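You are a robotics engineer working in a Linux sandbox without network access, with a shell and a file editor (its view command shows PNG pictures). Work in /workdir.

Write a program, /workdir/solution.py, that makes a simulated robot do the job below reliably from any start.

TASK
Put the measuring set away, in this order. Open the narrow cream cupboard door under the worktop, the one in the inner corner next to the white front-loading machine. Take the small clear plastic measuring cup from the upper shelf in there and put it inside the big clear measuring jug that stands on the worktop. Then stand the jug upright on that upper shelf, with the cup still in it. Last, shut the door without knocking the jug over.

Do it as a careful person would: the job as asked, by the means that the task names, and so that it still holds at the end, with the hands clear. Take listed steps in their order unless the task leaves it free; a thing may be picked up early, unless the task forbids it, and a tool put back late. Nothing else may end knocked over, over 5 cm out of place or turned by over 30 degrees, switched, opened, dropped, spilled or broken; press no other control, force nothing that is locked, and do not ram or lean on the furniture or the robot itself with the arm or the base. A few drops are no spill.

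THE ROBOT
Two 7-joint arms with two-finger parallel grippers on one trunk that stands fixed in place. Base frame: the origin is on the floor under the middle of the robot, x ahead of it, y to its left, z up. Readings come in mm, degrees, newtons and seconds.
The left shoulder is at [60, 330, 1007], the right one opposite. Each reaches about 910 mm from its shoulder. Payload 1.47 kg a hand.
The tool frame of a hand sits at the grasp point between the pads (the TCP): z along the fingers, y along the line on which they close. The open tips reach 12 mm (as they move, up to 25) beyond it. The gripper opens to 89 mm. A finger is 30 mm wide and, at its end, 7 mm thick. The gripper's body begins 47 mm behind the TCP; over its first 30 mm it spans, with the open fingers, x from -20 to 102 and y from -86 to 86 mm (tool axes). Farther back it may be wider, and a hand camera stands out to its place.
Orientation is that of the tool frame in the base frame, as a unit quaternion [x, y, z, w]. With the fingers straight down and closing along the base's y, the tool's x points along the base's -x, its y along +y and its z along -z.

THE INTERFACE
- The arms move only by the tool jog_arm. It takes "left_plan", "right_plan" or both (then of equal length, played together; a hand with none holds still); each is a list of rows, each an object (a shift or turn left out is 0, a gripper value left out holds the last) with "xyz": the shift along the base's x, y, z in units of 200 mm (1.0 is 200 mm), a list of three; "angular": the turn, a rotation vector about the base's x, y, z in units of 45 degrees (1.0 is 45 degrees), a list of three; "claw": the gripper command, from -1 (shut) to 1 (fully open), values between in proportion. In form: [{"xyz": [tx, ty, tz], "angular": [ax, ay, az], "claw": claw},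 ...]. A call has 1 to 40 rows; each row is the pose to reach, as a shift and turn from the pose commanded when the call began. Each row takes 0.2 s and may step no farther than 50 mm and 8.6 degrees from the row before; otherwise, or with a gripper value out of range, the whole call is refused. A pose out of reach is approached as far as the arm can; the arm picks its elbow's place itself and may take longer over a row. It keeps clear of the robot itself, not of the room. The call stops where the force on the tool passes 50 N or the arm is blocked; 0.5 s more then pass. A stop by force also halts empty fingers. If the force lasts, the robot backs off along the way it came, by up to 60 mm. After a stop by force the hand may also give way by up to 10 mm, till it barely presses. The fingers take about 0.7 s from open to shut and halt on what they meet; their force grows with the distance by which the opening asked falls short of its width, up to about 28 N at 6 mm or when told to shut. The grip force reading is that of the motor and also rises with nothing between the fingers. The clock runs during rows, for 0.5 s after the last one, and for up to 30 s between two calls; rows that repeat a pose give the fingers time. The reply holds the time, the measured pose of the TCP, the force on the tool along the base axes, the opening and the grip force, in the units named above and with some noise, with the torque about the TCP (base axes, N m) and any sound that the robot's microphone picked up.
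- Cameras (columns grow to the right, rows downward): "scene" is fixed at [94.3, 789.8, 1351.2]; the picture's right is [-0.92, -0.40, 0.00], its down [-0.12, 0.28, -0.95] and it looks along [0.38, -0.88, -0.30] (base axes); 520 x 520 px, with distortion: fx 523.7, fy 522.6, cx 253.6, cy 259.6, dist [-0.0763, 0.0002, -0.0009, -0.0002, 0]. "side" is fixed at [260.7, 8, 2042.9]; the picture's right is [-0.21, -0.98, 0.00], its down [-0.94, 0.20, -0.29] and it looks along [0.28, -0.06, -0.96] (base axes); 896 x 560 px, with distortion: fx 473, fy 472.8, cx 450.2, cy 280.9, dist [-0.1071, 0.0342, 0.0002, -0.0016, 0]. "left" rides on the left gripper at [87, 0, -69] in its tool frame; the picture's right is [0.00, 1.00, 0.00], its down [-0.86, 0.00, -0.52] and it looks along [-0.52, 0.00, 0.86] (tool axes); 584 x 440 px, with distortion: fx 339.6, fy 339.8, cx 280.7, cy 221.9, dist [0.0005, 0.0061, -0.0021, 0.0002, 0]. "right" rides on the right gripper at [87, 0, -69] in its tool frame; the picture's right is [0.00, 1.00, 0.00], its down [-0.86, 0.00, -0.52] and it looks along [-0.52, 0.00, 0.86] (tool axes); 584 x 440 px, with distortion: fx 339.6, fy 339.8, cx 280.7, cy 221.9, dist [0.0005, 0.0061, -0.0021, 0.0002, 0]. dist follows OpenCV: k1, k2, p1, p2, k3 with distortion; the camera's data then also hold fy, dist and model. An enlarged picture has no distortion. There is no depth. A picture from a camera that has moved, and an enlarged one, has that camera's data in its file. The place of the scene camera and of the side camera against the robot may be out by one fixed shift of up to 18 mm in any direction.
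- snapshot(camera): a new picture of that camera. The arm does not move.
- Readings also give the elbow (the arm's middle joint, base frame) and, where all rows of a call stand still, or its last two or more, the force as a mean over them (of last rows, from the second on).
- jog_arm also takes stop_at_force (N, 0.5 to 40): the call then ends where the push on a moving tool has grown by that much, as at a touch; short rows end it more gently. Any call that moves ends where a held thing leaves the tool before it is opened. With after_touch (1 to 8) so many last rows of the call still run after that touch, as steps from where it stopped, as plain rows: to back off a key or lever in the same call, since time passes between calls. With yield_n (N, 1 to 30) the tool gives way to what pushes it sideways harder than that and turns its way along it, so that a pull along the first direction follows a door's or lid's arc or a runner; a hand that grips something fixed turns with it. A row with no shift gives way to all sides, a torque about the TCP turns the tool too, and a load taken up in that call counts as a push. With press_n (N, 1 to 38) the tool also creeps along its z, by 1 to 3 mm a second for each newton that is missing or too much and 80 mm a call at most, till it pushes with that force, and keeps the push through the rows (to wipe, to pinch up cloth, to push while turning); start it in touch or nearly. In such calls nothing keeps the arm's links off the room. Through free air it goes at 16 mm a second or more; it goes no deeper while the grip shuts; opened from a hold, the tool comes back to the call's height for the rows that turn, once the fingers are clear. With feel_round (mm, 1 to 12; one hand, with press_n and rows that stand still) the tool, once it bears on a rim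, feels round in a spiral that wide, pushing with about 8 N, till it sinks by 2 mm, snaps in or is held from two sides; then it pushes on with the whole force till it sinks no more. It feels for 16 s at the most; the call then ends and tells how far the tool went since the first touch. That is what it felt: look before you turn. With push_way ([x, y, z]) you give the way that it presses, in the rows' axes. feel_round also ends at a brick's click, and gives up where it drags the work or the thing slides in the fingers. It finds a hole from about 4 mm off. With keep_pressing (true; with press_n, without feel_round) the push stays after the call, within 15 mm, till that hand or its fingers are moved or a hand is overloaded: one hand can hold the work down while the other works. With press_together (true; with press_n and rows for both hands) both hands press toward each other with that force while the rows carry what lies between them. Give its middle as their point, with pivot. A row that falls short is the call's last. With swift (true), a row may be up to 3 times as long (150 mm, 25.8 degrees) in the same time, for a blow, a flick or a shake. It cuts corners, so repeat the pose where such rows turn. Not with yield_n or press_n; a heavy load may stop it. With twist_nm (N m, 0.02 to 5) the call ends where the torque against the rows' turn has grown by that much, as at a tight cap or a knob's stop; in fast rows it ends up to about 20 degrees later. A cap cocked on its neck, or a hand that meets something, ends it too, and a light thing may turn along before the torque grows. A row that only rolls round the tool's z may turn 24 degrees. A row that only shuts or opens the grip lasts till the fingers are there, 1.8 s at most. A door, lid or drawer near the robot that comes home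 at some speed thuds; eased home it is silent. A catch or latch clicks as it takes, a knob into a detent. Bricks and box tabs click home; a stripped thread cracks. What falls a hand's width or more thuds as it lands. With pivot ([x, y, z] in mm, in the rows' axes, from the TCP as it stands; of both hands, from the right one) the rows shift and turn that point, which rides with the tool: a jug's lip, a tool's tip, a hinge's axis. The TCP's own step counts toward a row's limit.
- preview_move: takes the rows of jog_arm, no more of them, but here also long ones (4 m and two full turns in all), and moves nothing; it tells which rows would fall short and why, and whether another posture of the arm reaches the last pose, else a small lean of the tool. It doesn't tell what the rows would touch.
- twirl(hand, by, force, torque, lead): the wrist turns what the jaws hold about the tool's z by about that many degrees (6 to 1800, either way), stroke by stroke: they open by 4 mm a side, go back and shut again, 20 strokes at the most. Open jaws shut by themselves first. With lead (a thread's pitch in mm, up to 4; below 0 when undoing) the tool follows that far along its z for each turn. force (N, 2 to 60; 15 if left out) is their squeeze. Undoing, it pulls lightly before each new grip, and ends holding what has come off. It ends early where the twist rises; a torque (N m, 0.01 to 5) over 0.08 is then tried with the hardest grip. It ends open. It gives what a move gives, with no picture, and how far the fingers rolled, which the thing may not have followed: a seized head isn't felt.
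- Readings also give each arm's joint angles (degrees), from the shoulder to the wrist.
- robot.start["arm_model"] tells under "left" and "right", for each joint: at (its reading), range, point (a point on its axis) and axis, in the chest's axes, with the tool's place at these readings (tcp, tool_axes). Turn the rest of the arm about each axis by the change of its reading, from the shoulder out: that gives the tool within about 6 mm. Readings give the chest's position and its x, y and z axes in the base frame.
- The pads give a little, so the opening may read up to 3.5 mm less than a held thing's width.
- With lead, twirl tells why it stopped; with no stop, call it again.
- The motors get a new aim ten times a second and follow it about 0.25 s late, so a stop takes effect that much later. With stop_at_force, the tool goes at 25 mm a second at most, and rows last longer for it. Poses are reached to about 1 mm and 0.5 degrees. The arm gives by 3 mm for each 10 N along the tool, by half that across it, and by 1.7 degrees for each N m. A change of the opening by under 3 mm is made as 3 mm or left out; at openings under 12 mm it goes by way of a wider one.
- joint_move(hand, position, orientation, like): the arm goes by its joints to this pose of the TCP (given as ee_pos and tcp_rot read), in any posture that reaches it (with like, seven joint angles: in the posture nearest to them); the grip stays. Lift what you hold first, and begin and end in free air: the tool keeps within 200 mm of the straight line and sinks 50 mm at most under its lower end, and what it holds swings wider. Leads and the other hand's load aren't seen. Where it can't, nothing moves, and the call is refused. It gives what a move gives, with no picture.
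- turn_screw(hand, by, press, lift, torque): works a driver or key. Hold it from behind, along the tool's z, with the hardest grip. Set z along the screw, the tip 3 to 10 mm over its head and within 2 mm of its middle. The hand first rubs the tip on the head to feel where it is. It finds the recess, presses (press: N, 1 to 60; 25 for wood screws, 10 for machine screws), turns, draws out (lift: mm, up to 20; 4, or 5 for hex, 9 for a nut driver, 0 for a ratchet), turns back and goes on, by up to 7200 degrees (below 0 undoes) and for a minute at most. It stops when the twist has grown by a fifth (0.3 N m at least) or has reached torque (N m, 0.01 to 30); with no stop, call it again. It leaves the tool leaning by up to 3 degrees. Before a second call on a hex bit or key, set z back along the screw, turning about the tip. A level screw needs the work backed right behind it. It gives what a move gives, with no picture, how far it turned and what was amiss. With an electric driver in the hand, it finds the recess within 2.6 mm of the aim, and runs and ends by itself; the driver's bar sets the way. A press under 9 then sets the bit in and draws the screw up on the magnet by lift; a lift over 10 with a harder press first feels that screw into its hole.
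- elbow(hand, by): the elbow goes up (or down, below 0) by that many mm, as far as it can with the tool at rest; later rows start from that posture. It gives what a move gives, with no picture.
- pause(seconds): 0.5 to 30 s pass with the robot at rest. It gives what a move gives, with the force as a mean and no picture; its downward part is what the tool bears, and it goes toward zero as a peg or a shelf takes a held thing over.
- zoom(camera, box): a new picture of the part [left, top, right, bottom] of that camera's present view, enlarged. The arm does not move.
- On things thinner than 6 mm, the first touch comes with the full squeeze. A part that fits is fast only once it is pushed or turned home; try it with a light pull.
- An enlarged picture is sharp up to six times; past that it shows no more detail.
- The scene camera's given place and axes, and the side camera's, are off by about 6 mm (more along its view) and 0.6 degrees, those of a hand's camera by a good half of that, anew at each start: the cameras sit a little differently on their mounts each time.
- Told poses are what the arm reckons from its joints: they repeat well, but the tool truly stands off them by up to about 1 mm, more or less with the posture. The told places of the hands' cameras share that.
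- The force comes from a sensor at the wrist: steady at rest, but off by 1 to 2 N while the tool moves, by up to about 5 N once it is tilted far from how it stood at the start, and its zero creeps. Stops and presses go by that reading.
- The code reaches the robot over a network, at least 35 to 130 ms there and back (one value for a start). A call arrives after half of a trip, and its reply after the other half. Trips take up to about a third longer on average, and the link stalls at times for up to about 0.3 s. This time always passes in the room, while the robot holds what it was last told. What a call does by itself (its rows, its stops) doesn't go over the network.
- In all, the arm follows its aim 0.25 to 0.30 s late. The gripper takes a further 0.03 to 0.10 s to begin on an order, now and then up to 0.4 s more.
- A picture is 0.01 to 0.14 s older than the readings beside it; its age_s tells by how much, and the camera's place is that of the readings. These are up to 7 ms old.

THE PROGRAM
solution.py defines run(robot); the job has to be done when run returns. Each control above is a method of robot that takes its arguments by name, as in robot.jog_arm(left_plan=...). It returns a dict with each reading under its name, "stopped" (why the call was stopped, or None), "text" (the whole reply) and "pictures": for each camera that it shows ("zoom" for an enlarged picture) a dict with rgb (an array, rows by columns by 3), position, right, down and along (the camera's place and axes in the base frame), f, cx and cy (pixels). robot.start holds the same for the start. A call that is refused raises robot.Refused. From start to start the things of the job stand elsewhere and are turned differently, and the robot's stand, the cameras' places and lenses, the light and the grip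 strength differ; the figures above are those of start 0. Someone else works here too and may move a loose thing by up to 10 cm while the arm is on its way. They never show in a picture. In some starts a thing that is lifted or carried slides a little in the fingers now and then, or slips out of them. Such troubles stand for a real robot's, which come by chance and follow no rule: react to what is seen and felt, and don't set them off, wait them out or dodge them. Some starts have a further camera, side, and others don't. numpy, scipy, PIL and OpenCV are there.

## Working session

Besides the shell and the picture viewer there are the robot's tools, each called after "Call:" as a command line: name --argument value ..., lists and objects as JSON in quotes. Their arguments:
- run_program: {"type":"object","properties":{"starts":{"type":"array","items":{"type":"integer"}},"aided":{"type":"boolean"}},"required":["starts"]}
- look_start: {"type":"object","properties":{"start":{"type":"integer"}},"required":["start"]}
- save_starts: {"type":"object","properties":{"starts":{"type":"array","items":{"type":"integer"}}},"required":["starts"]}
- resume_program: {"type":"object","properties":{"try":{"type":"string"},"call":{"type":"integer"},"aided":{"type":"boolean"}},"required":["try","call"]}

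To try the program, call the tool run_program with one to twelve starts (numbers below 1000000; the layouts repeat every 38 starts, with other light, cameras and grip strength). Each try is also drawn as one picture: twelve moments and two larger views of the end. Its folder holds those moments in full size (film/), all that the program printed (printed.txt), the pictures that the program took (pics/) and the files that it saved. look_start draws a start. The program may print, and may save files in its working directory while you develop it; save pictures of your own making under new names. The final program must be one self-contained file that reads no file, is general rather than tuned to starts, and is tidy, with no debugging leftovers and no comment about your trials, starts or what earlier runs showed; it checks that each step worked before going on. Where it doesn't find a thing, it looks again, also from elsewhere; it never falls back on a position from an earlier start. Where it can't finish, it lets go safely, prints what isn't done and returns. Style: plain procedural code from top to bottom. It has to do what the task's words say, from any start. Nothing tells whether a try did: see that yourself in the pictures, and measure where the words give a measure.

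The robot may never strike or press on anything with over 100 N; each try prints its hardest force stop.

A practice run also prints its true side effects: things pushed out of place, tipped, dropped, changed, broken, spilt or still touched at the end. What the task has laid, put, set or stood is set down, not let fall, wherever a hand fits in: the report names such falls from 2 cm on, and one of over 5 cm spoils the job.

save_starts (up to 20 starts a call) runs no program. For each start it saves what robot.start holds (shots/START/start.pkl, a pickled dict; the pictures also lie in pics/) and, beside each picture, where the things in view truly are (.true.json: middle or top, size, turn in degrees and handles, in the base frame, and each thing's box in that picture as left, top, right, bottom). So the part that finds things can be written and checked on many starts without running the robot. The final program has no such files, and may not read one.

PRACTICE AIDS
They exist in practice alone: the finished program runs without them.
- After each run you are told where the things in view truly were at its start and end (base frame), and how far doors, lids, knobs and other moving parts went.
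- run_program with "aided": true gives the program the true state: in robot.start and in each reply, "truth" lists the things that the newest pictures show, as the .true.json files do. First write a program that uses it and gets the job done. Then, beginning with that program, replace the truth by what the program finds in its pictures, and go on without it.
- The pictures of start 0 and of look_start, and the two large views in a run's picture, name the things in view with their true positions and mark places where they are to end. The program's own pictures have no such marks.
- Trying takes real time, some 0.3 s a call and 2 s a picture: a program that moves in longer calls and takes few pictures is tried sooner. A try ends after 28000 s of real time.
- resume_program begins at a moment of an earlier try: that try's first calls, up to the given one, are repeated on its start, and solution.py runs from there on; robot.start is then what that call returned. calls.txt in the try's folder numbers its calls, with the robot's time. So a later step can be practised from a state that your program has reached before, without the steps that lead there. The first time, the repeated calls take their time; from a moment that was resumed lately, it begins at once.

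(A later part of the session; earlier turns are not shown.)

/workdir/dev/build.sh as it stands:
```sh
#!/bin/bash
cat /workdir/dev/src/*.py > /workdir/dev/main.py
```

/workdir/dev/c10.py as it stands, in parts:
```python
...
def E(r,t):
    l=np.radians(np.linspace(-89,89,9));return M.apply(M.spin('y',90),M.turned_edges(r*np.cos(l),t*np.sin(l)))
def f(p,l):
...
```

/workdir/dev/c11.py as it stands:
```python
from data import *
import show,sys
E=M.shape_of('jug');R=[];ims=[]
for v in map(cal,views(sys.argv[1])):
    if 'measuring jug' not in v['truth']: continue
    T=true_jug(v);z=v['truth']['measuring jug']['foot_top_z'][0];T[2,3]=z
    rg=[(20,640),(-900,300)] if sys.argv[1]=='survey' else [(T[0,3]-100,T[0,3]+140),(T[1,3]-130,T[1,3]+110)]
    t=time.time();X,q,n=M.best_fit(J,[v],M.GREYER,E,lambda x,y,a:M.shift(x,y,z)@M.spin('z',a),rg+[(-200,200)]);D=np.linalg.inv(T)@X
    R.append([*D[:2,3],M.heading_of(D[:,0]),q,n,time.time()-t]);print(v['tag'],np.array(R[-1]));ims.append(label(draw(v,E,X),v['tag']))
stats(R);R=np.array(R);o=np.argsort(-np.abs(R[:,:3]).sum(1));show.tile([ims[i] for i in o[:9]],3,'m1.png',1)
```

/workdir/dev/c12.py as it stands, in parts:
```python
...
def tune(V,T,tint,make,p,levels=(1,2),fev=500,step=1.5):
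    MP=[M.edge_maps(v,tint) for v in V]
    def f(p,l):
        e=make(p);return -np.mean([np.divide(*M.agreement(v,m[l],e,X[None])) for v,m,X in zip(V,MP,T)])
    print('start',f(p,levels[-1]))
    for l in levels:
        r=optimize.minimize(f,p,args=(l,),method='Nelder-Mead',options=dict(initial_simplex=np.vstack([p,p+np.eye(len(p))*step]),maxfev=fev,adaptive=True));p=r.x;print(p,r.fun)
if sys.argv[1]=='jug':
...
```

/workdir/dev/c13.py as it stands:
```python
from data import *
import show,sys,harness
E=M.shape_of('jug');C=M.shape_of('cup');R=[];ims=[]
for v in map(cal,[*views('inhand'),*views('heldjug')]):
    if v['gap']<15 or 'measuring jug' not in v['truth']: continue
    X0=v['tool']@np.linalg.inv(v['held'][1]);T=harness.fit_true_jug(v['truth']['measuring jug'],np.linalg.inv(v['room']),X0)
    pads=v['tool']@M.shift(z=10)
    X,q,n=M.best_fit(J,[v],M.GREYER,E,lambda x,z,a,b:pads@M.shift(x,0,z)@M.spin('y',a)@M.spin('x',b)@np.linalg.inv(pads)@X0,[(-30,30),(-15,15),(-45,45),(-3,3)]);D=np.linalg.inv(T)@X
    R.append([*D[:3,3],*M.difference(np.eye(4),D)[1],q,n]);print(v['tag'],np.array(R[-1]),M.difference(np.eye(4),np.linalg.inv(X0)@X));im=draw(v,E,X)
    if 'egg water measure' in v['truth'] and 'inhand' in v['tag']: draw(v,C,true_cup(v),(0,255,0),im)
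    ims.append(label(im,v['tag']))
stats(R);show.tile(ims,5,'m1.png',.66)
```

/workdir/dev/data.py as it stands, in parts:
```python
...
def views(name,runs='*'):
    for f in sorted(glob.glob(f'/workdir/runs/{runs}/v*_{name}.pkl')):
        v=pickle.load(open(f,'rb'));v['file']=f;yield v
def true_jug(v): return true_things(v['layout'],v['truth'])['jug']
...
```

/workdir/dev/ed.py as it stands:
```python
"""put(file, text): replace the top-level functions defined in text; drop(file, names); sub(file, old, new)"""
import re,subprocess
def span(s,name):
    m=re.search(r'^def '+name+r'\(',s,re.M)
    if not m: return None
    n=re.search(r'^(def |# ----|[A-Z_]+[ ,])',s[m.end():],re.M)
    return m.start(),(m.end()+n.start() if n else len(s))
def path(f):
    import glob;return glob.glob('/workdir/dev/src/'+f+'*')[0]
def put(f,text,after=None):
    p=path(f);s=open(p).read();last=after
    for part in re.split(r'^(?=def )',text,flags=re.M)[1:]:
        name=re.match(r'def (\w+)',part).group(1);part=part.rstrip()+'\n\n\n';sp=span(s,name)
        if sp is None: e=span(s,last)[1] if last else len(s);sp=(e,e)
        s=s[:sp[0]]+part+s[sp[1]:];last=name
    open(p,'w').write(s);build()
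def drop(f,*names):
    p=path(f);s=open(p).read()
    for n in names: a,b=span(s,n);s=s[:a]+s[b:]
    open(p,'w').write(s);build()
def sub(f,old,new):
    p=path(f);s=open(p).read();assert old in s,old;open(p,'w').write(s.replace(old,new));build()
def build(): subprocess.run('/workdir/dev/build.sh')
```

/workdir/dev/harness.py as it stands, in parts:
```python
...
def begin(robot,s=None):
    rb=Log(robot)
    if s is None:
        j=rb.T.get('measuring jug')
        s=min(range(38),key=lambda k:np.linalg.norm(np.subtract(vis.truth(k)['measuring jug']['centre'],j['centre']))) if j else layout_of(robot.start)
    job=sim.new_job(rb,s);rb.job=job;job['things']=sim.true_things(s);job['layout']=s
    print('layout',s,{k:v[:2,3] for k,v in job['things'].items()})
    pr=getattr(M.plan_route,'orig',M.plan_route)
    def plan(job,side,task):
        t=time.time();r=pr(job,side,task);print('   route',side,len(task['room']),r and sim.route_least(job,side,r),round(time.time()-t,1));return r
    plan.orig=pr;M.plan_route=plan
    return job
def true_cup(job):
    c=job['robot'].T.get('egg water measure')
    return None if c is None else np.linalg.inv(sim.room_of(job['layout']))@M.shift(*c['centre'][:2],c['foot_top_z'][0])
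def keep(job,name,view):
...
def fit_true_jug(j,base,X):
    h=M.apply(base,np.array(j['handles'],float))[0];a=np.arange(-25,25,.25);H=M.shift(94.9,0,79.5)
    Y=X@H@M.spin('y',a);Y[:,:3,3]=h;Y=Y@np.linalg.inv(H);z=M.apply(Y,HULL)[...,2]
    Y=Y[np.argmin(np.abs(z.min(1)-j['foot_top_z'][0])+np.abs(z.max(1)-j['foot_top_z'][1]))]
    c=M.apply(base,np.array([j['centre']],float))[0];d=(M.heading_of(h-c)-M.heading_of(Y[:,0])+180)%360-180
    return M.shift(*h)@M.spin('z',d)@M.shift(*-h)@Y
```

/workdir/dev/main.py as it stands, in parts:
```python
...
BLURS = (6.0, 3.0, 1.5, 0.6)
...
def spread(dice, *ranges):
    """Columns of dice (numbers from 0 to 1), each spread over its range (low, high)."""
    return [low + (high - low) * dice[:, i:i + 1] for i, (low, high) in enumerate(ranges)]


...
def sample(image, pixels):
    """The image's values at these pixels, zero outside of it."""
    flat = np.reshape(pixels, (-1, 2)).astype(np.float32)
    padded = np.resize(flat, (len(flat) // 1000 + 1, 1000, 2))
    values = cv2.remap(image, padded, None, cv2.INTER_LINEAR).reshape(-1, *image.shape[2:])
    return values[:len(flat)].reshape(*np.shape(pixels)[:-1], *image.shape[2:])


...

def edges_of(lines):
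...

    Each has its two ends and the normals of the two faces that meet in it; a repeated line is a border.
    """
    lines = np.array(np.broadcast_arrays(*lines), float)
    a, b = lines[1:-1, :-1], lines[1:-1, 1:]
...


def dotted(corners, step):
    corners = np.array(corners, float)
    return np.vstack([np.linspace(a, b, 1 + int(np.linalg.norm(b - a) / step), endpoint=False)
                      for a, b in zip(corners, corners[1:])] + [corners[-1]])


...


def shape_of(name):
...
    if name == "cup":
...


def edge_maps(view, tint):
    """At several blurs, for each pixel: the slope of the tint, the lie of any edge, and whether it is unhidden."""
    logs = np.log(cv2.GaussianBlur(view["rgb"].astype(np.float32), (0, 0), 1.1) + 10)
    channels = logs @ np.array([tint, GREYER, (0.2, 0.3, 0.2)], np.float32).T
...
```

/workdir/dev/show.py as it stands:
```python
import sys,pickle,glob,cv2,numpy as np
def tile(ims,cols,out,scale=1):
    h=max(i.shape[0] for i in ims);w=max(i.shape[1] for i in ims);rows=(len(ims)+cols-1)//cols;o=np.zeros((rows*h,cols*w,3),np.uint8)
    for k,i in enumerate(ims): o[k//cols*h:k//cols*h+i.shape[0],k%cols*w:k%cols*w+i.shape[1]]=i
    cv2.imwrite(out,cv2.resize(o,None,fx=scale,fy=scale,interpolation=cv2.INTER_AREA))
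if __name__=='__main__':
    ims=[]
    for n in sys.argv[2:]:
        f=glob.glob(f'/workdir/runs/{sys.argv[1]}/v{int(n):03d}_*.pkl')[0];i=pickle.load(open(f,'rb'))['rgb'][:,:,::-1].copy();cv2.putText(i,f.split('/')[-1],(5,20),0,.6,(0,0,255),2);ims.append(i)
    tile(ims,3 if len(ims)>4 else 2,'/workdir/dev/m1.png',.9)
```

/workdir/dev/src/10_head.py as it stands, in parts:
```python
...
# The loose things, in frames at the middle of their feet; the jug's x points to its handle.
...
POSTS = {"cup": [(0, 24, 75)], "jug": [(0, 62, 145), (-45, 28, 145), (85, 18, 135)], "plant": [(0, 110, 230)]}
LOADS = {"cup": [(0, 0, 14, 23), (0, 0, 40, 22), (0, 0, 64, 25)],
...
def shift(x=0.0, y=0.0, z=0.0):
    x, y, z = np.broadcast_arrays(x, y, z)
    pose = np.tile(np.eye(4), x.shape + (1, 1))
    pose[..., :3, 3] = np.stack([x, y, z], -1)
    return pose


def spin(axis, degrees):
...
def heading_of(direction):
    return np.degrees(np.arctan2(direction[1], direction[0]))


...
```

View /workdir/dev/m1.png

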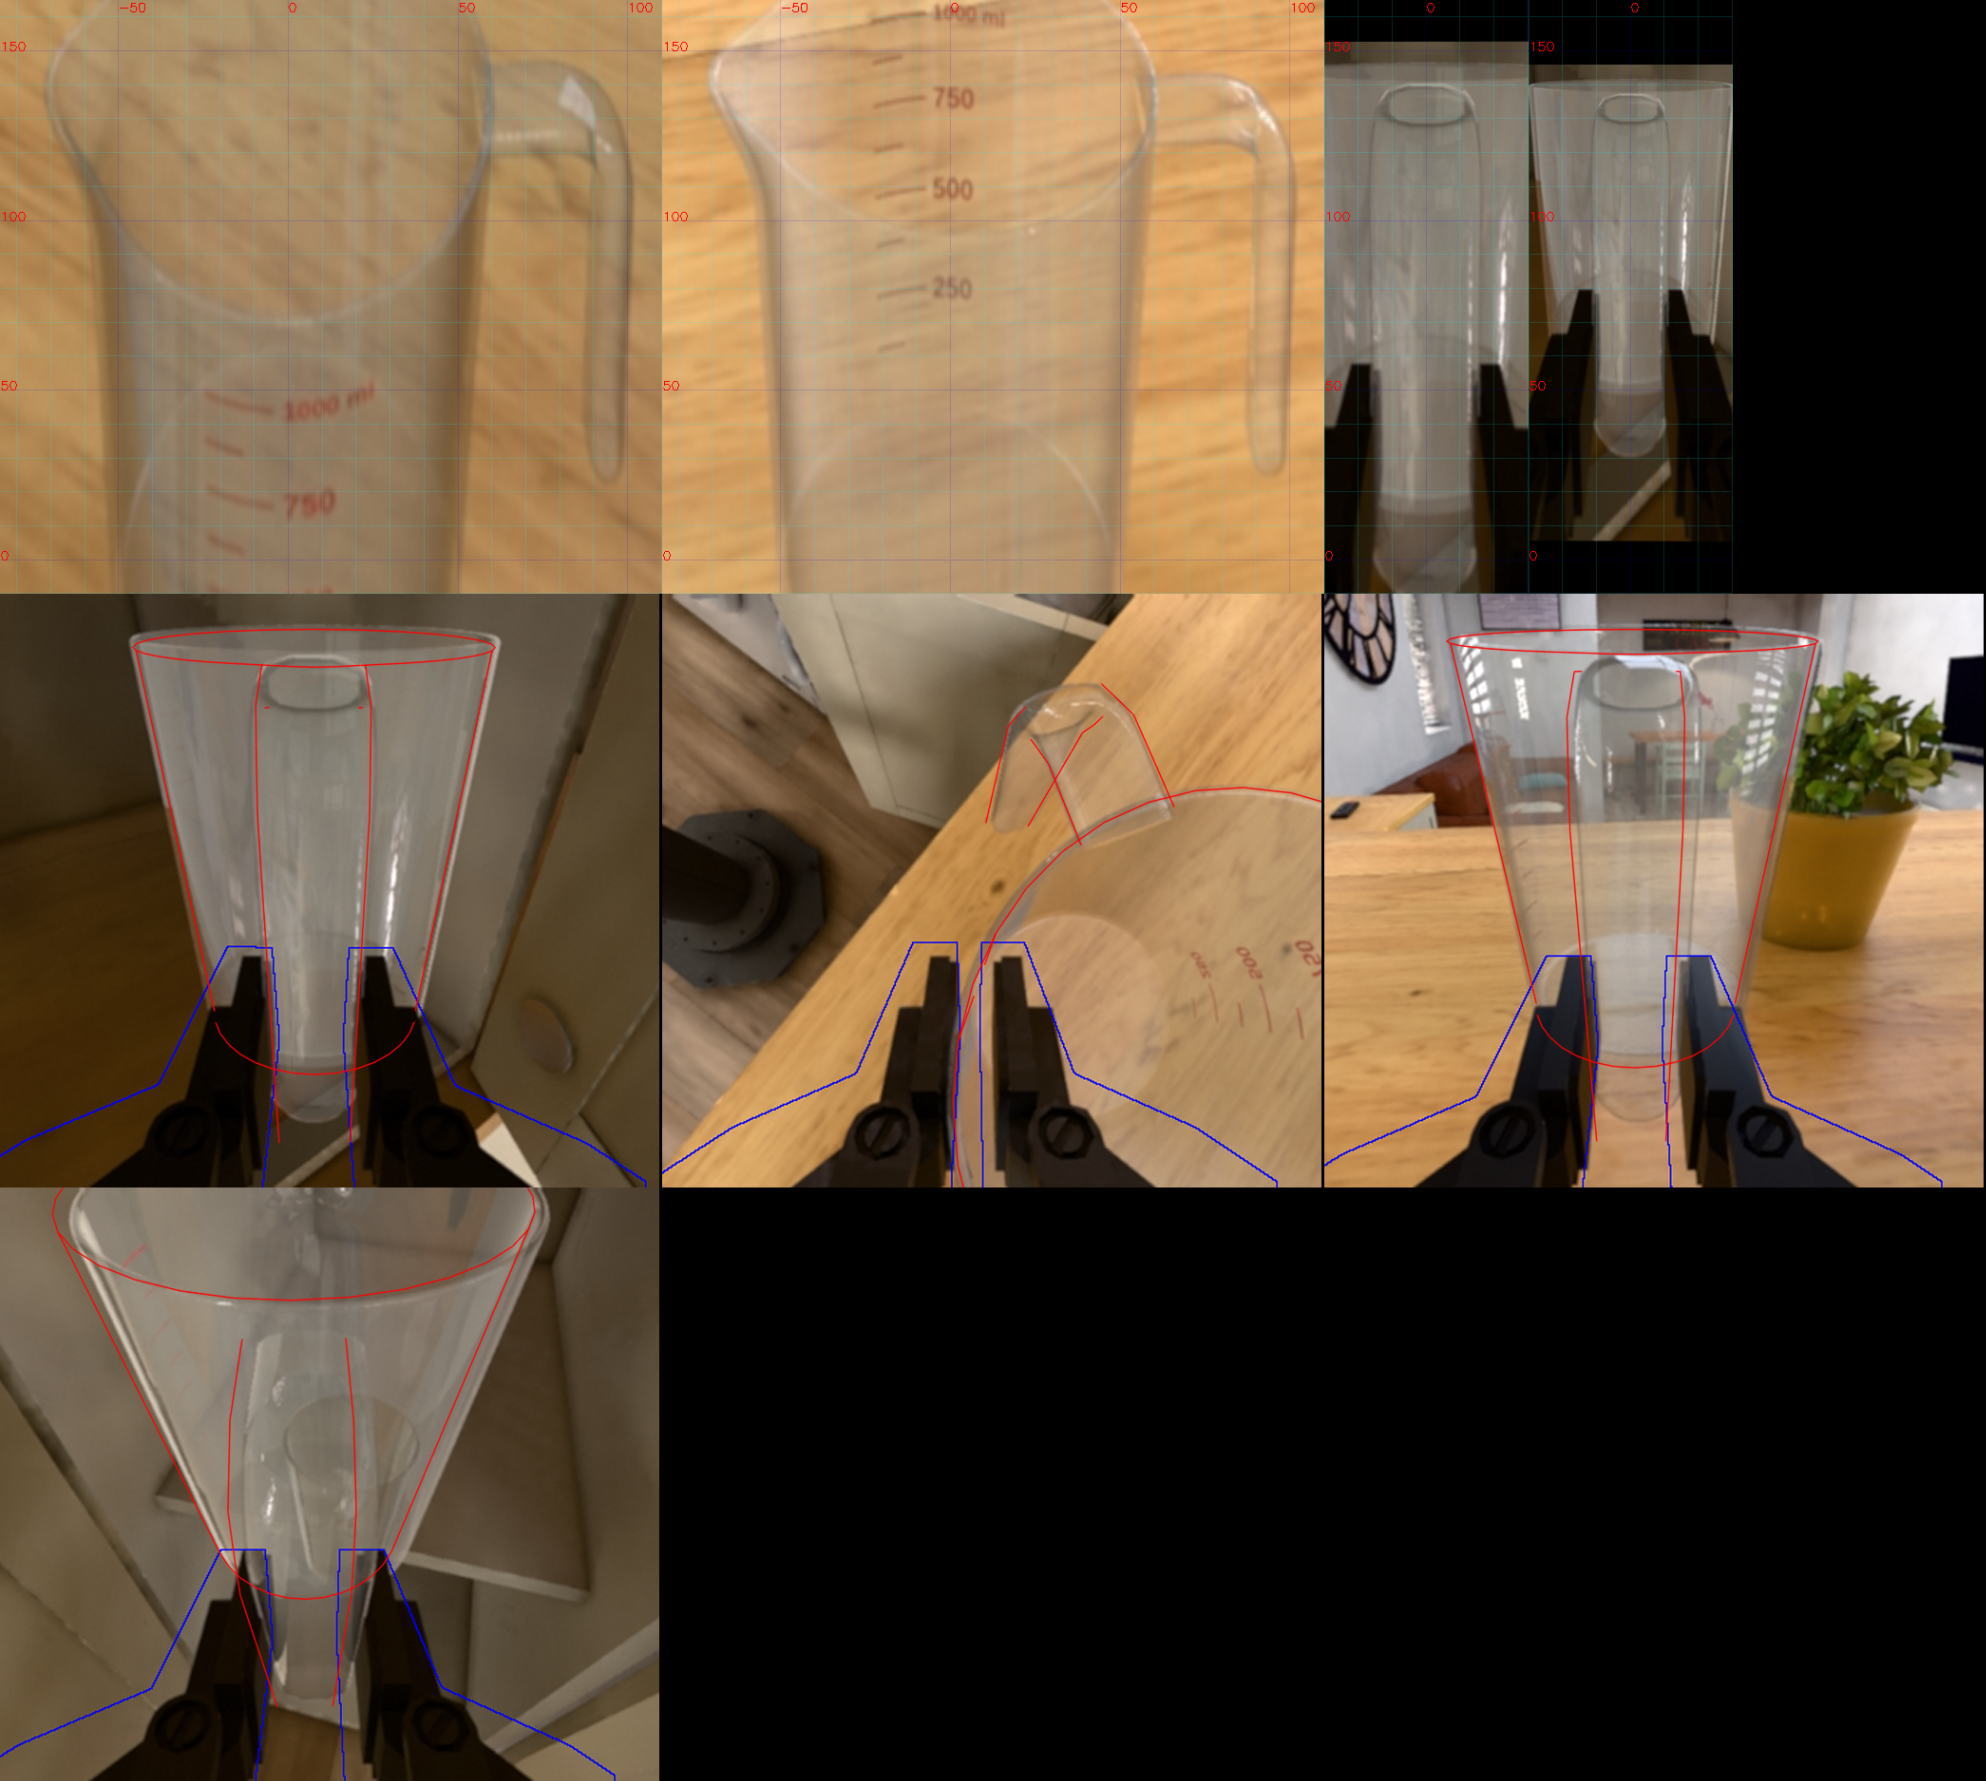

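```bash
cd /workdir/dev; python3 - <<'E'
from ed import *
import re
p=path('10');s=open(p).read()
a=s.index('CUP_HEIGHT, CUP_FOOT');b=s.index('POSTS =')
s=s[:a]+'''CUP_HEIGHT, JUG_HEIGHT, JUG_RIM, JUG_FLOOR, JUG_TAPER, JUG_SPOUT = 75.0, 145.0, 59.5, 4.0, 4.5, 12.0
PROFILES = {"cup": [(14.5, 0), (21.7, CUP_HEIGHT)], "jug": [(43, 0), (48, 5), (JUG_RIM, JUG_HEIGHT)]}
HANDLE = np.array([[58, 134, 13, 5.5], [80, 134, 12, 5.5], [91, 128, 11.5, 5.5], [95, 112, 11.5, 5.5],
                   [93, 37, 10, 5], [93, 30, 7, 3.5], [93, 27, 0, 0]])      # x, z, half width, half thickness
'''+s[b:];open(p,'w').write(s)
drop('45','turned_edges','shape_of')
put('45','''def tube_edges(rings):
    """The edges of a surface through the rings, closed at the first one."""
    return np.vstack([edges_of([rings[0].mean(0), *rings, rings[-1]]),
                      edges_of([rings[:, -2], *rings.swapaxes(0, 1)])])


def shape_of(name):
    around = np.linspace(0, 360, 33)
    radii, heights = dotted(PROFILES[name], 20 if name == "jug" else 12).T[:, :, None]
    if name == "cup":
        return tube_edges((spin("z", around) @ shift(radii, 0, heights))[..., :3, 3])
    radii = radii + JUG_SPOUT * (heights / JUG_HEIGHT) ** 6 * np.exp(-((around - 180) / 18) ** 2)
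    x, z, wide, thick = dotted(HANDLE[::-1], 16).T[:, :, None]
    oval = np.linspace(0, 2 * np.pi, 11)
    sections = shift(x, 0, z) @ spin("y", heading_of([np.gradient(z, axis=0), np.gradient(x, axis=0)]))
    return np.vstack([tube_edges((spin("z", around) @ shift(radii, 0, heights))[..., :3, 3]),
                      tube_edges((sections @ shift(thick * np.cos(oval), wide * np.sin(oval)))[..., :3, 3])])
''',after='dotted')
put('45','''def edges_of(lines):
    """Short edges along the inner ones of lines that lie side by side on a surface, where it bends or ends.

    Each has its two ends and the normals of the two faces that meet in it; a repeated line is a border.
    """
    lines = np.array(np.broadcast_arrays(*lines), float)
    a, b = lines[1:-1, :-1], lines[1:-1, 1:]
    faces = np.array([np.cross(b - a, beside[:, :-1] - a) for beside in (lines[:-2], lines[2:])])
    faces /= np.linalg.norm(faces, axis=-1, keepdims=True) + 1e-9
    return np.stack([a, b, *faces], 2)[np.linalg.norm(faces.sum(0), axis=-1) > 0.05].astype(np.float32)


def agreement(view, maps, edges, poses):
    """For each pose of a shape, the length (pixels) of its outline that agrees with the picture, and that is in sight."""
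    in_camera = (np.linalg.inv(view["pose"]) @ poses).astype(np.float32)
    eyes = np.linalg.inv(in_camera)[:, :3, 3]
    solid = sum(np.sign(eyes @ edges[:, face].T - (edges[:, 0] * edges[:, face]).sum(1)) for face in (2, 3))
    which, edge = np.nonzero(solid)
    to_pixels = view["lens"].astype(np.float32) @ in_camera[:, :3]
    ends = [((to_pixels[:, :, :3] @ edges[:, end].T)[which, :, edge] + to_pixels[which, :, 3]).T for end in (0, 1)]
    a, b = (np.where(depth > 5, (x + 1j * y) / np.maximum(depth, 5), -1e5) for x, y, depth in ends)
    length, middle = np.abs(b - a) + 1e-6, (a + b) / 2
    inward = -1j * (b - a) / length * np.sign(solid[which, edge])
    seen = sample(maps, np.transpose([middle.real, middle.imag]).clip(-9, 9999)).T * length
    agreed = ((seen[0] - 1j * seen[1]) * inward + (seen[2] - 1j * seen[3]) * inward ** 2).real
    return np.array([np.bincount(which, part, len(poses)) for part in (agreed, seen[4])])


def best_fit(job, views, tint, edges, poses_of, ranges):
    """Search the ranges for the numbers whose pose lays a shape best on the pictures, from blurred to sharp.

    Gives that pose, how well its outline agrees with the pictures, and how many pixels of it are in sight.
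    """
    random, maps = job["random"], [edge_maps(view, tint) for view in views]
    dice = random.random((5000, 1, len(ranges)))
    for level, blur in enumerate(BLURS):
        for _ in range(8):
            poses = poses_of(*spread(dice.reshape(-1, len(ranges)), *ranges))[:, 0]
            agreed, in_sight = sum(agreement(view, its[level], edges, poses) for view, its in zip(views, maps))
            merit = (agreed / np.sqrt(in_sight + 30)).reshape(dice.shape[:2])
            families = np.argsort(-merit.max(1))[:64 >> level]
            best = dice[families, merit[families].argmax(1)]
            size = len(best), 10 << level
            steps = random.normal(size=(*size, len(ranges))) * blur * 10 ** random.uniform(-3.2, -1.4, (*size, 1))
            steps += random.uniform(-0.6, 0.6, steps.shape) * (random.random(steps.shape) < 0.06)
            steps += (random.choice(best, size) - random.choice(best, size)) * random.uniform(-2, 1, (*size, 1)).clip(0)
            steps[:, 0] = 0
            dice = 1 - np.abs(1 - np.abs(best[:, None] + steps))
    best = np.argmax(merit)
    return poses[best], agreed[best] / (in_sight[best] + 30), in_sight[best]
''')
E
cat > c15.py <<'E'
from data import *
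from scipy import optimize
import harness
V=[];T=[];F=[]
for v in map(cal,[*views('jugnear'),*list(views('jugfar'))[::3],*views('inhand'),*views('heldjug')]):
    if 'measuring jug' not in v['truth']: continue
    if 'hand' in v['tag'] or 'held' in v['tag']:
        if v['gap']<15 or 'v156' in v['tag']: continue
        X=harness.fit_true_jug(v['truth']['measuring jug'],np.linalg.inv(v['room']),v['tool']@np.linalg.inv(v['held'][1]));f=lambda y,z,a,b,X=X:X@M.shift(95,y,80)@M.spin('z',z)@M.spin('y',a)@M.spin('x',b)@M.shift(-95,0,-80)
    elif v['gap']<20 and v['tool'][2,3]<1100: continue
    else: X=true_jug(v);X[2,3]=v['truth']['measuring jug']['foot_top_z'][0];f=lambda x,y,a,b,X=X:X@M.shift(x*.6,y*.6)@M.spin('z',a)
    V.append(v);T.append(X);F.append(f)
MP=[M.edge_maps(v,M.GREYER) for v in V];print(len(M.shape_of('jug')))
def make(p):
    M.PROFILES['jug']=[(p[0],0),(p[1],5),(p[2],p[3])];M.JUG_SPOUT=p[4]
    M.HANDLE=np.array([[58,p[5],p[6],5.5],[80,p[7],p[8],5.5],[p[9],p[7]-6,p[8],5.5],[p[10],112,p[11],5.5],[p[12],p[13]+10,p[14],5],[p[12],p[13]+3,7,3.5],[p[12],p[13],0,0]])
    return M.shape_of('jug')
def f(p,l):
    e=make(p);return -np.mean([np.divide(*M.agreement(v,m[l],e,X[None])) for v,m,X in zip(V,MP,T)])
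p=np.array([43,48,59.5,145,12,134,13,134,12,91,95,11.5,93,27,10.]);rng=np.random.default_rng(0)
for l in (1,2,3):
    e=make(p)
    for i,v in enumerate(V):
        P=F[i](*rng.uniform(-2,2,(4,1500)));T[i]=P[np.argmax(np.divide(*M.agreement(v,MP[i][l],e,P)))]
    r=optimize.minimize(f,p,args=(l,),method='Nelder-Mead',options=dict(initial_simplex=np.vstack([p,p+np.eye(len(p))]),maxfev=700,adaptive=True));p=r.x;print(p,r.fun)
E
OMP_NUM_THREADS=1 python3 c15.py
```

```text
561
[ 43.9  49.1  59.6 145.4  11.9 133.8   9.8 133.4  11.6  91.5  96.   11.2  93.   27.   11.1] -0.4276847542988834
[ 43.7  49.3  59.7 145.5  12.  134.5  10.2 132.5  11.5  91.9  96.7  11.2  92.9  26.4  11.4] -0.5704109833660516
[ 43.8  49.3  59.7 145.5  12.  134.6  10.3 132.6  11.4  92.1  96.9  11.2  92.7  26.5  11.5] -0.6771567804016749
```

```bash
cd /workdir/dev; python3 - <<'E'
from ed import *
sub('10','[(43, 0), (48, 5),','[(44, 0), (49.2, 5),')
sub('10','75.0, 145.0, 59.5,','75.0, 145.3, 59.7,')
sub('10','''[[58, 134, 13, 5.5], [80, 134, 12, 5.5], [91, 128, 11.5, 5.5], [95, 112, 11.5, 5.5],
                   [93, 37, 10, 5], [93, 30, 7, 3.5], [93, 27, 0, 0]]''','''[[58, 134.5, 11, 5.5], [80, 132.6, 11.4, 5.5], [92, 126.6, 11.4, 5.5], [96.8, 112, 11.2, 5.5],
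                   [92.8, 37, 11.2, 5], [92.8, 30, 7, 3.5], [92.8, 27, 0, 0]]''')
E
(OMP_NUM_THREADS=1 python3 c13.py | cut -c1-150 > /tmp/a.txt; cp m1.png m2.png) & sleep 5; OMP_NUM_THREADS=1 python3 c11.py jugnear | tail -5;  OMP_NUM_THREADS=1 python3 c11.py survey; wait; cat /tmp/a.txt
```

```text
n 47
med [   0.06    0.88   -0.22    0.81 1018.98    0.64]
std [  4.65  11.05  25.97   0.17 261.17   0.07]
min [  -5.19  -57.35 -141.27    0.5   435.86    0.55]
max [  20.28    4.63    1.5     1.25 1421.33    1.03]
012s1/v006_survey [ -7.81   3.74  -1.35   0.94 494.84   0.64]
013s10/v005_survey [  3.48  -1.14   1.13   0.65 488.64   0.66]
013s13/v006_survey [  0.14  -0.63  -0.02   0.83 513.99   0.63]
013s14/v005_survey [ -6.05  -6.2    0.64   0.49 451.19   0.62]
013s19/v005_survey [ -6.32  -5.24   0.32   0.69 511.6    0.61]
013s2/v005_survey [  0.29  -0.4    1.     0.59 481.04   0.64]
013s22/v005_survey [  1.22   1.13  -0.28   0.62 482.73   0.6 ]
013s26/v006_survey [ -0.25  -1.7    0.41   0.53 506.17   0.64]
013s3/v006_survey [ -0.8    6.99  -1.43   0.42 405.15   0.65]
013s30/v005_survey [ -0.13   3.54  -0.83   0.57 408.75   0.64]
013s6/v006_survey [ -3.5   -2.65   0.47   0.74 530.36   0.64]
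013s8/v005_survey [ -0.84  -2.3   -0.03   0.92 457.51   0.63]
013s9/v006_survey [ -6.02   3.9   -0.18   0.61 500.7    0.68]
014s11/v006_survey [ -1.13  -7.58   1.05   0.76 532.84   0.66]
014s12/v006_survey [ -2.5   -4.29  -0.27   0.65 540.18   0.66]
014s15/v005_survey [  3.75  -0.89   0.21   0.92 478.71   0.62]
014s16/v005_survey [ -1.44  -2.93   0.19   0.94 460.08   0.63]
014s17/v008_survey [  2.07   2.27  -0.49   0.72 424.05   0.63]
014s18/v005_survey [ -6.13 -17.08   9.91   0.42 400.84   0.63]
014s20/v006_survey [  2.22   2.49   0.69   0.56 449.27   0.67]
014s21/v005_survey [-10.15   2.78  -0.01   0.56 444.43   0.63]
014s23/v005_survey [  2.13   1.6    0.09   0.67 507.46   0.64]
014s4/v006_survey [ -8.5   -0.45   3.39   0.4  495.97   0.62]
014s5/v005_survey [ -1.13  -2.05  -0.48   0.96 481.7    0.67]
014s7/v005_survey [  0.97   1.03  -1.52   1.   226.71   0.62]
015s24/v005_survey [ -1.91  -2.37  -1.49   0.77 504.76   0.63]
015s25/v006_survey [  2.45   3.28  -1.37   0.57 480.74   0.63]
015s27/v005_survey [  3.41  -0.33   0.74   0.62 481.1    0.62]
015s28/v005_survey [ -1.84   0.26  -0.93   0.5  485.42   0.62]
015s29/v005_survey [  3.82   1.39  -1.1    0.66 524.33   0.62]
015s31/v005_survey [ -0.13   4.78  -0.36   0.6  485.26   0.65]
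015s32/v006_survey [ -2.16  -7.09  -1.29   0.66 451.81   0.62]
015s33/v005_survey [  0.36   2.24   0.81   0.55 455.94   0.62]
015s34/v005_survey [ -0.61  -1.6    1.82   0.63 548.25   0.61]
015s35/v005_survey [ -1.83  -3.63  -0.84   0.88 474.57   0.62]
015s36/v006_survey [  5.28   3.56  -1.07   0.62 532.73   0.63]
015s37/v005_survey [ -14.84 -130.25  156.33    0.36  428.      0.62]
n 37
med [ -0.8   -0.45  -0.02   0.63 481.7    0.63]
std [ 4.25 21.44 25.39  0.17 55.61  0.02]
min [ -14.84 -130.25   -1.52    0.36  226.71    0.6 ]
max [  5.28   6.99 156.33   1.   548.25   0.68]
025s11/v057_inhand [   3.1    6.1   82.5    0.3   33.6   -4.2    0.7 1442.1] (array([ 2.8,  2.3, 85.3]), array([-0.6, 35.3, -1.4]))
025s11/v059_inhand [   9.8   -1.8    3.9   -0.1   -3.4    1.     0.8 1568.6] (array([ 7.5, -0.5,  5.9]), array([-0.1, -1.9,  0.1]))
025s11/v061_inhand [  11.1   -1.8   17.3   -0.1   -3.     1.2    0.8 1107.5] (array([ 8.4, -1.1, 19.6]), array([-0. , -1.5,  0.5]))
025s11/v063_inhand [   2.4   -0.5    2.5    0.    -0.5   -0.2    0.9 1318.1] (array([ 0.1, -0.1,  5.5]), array([0. , 1.2, 0. ]))
025s15/v034_inhand [   5.     0.2   -3.1    0.6   -1.1    0.4    0.6 1933.1] (array([-6.1, -3.2, 12.8]), array([0.4, 8.6, 2.1]))
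025s15/v036_inhand [   6.2   -0.4    1.6   -0.    -1.5   -0.     0.8 1445.5] (array([3. , 0.2, 4.3]), array([ 0. , -0. , -0.2]))
025s15/v065_inhand [   4.5    0.5   -3.     0.2   -0.6    0.1    0.7 1791.9] (array([ 6.5, -1.4, -4.5]), array([ 0.1, -1.6,  0.9]))
025s15/v067_inhand [   3.4   -0.1   -2.6   -0.1   -0.2    0.1    0.7 1790.1] (array([ 2.4,  0.4, -2.8]), array([-0. , -0.5, -0.3]))
025s15/v069_inhand [   3.7   -0.4   -2.6   -0.1   -0.3    0.4    0.7 1786. ] (array([ 2.2,  0.1, -2.9]), array([-0. , -0.3, -0.1]))
025s15/v071_inhand [   4.    -0.4   -2.5   -0.    -0.6   -0.4    0.6 1765.2] (array([ 2.3,  0.4, -2.4]), array([-0. , -0.3, -0.3]))
025s5/v060_inhand [  -0.5    0.1    3.2   -0.1    2.4   -0.8    0.8 1865.9] (array([ 1.7,  0.7, -2. ]), array([-0. ,  0.2, -0.5]))
025s5/v062_inhand [  -0.8    0.4    3.4   -0.     2.1   -0.3    0.9 1861. ] (array([-2.7,  0.3,  3.8]), array([-0. ,  2.9, -0.2]))
025s5/v064_inhand [   4.4    0.2   -0.9   -0.1   -1.1   -0.3    0.8 1856.3] (array([-0. ,  0.6,  2.5]), array([-0.1,  0.9, -0.4]))
025s5/v066_inhand [  -0.4   -0.4    2.2    0.1    1.8    0.4    0.9 1850.6] (array([ 1.4, -0.1, -0.1]), array([0. , 0.1, 0.1]))
025s11/v071_heldjug [  -6.5    3.3    6.4   -0.2    3.1   -1.4    0.7 1800.8] (array([ 11.2,   3.2, -17.3]), array([ -0.1, -11.8,  -2.1]))
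025s11/v166_heldjug [   0.8    3.2    2.2    0.8   -0.5   -1.2    0.8 1582.1] (array([1.5, 2.9, 1.9]), array([ 0.8, -1. , -1.1]))
025s15/v043_heldjug [  -4.9    2.4   -5.2    0.3   -4.7   -1.5    0.6 1317.3] (array([-7.7,  4.8, -2.7]), array([ 0.2, -3.4, -2.6]))
025s15/v079_heldjug [  -3.2   -0.9   -7.1    0.    -6.4    0.5    0.5 1769.5] (array([-7.9, -0.8, -1.4]), array([ 0.1, -3.1,  0.6]))
025s15/v156_heldjug [  24.3    1.2  -16.3    0.9  -12.1    0.1    0.6 1460.9] (array([ 64.9,   1.6, -37.4]), array([  0.6, -37.1,  -0.4]))
025s15/v175_heldjug [ -14.5    2.     3.7    0.6    4.9   -0.7    0.6 1489.2] (array([  8.9,   2.3, -25.8]), array([  0.7, -12.6,  -0.8]))
025s15/v196_heldjug [  -2.9    7.     1.3    1.7    1.5   -3.     0.5 1496.5] (array([-0.1,  6.7, -3. ]), array([ 1.7, -1.3, -2.4]))
025s4/v117_heldjug [   0.4    0.7    2.6    0.1    1.    -0.     0.6 1638.6] (array([ 10.9,   0.4, -10.1]), array([ 0.1, -7.2, -0.2]))
025s5/v076_heldjug [  -1.9    2.9    1.9   -0.2    0.2   -1.5    0.6 1835.4] (array([-5.8,  2.1,  5.4]), array([-0.2,  1.9, -1.4]))
025s5/v151_heldjug [   3.1    4.6   -0.7    0.5   -0.8   -2.3    0.8 1563.1] (array([ 1.9,  2.9, -0.9]), array([ 0.5, -1.3, -1.3]))
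n 24
med [   2.7    0.3    1.7    0.    -0.5   -0.2    0.7 1701.9]
std [  7.    2.3  17.4   0.4   7.7   1.2   0.1 213.9]
min [ -14.5   -1.8  -16.3   -0.2  -12.1   -4.2    0.5 1107.5]
max [  24.3    7.    82.5    1.7   33.6    1.2    0.9 1933.1]
```

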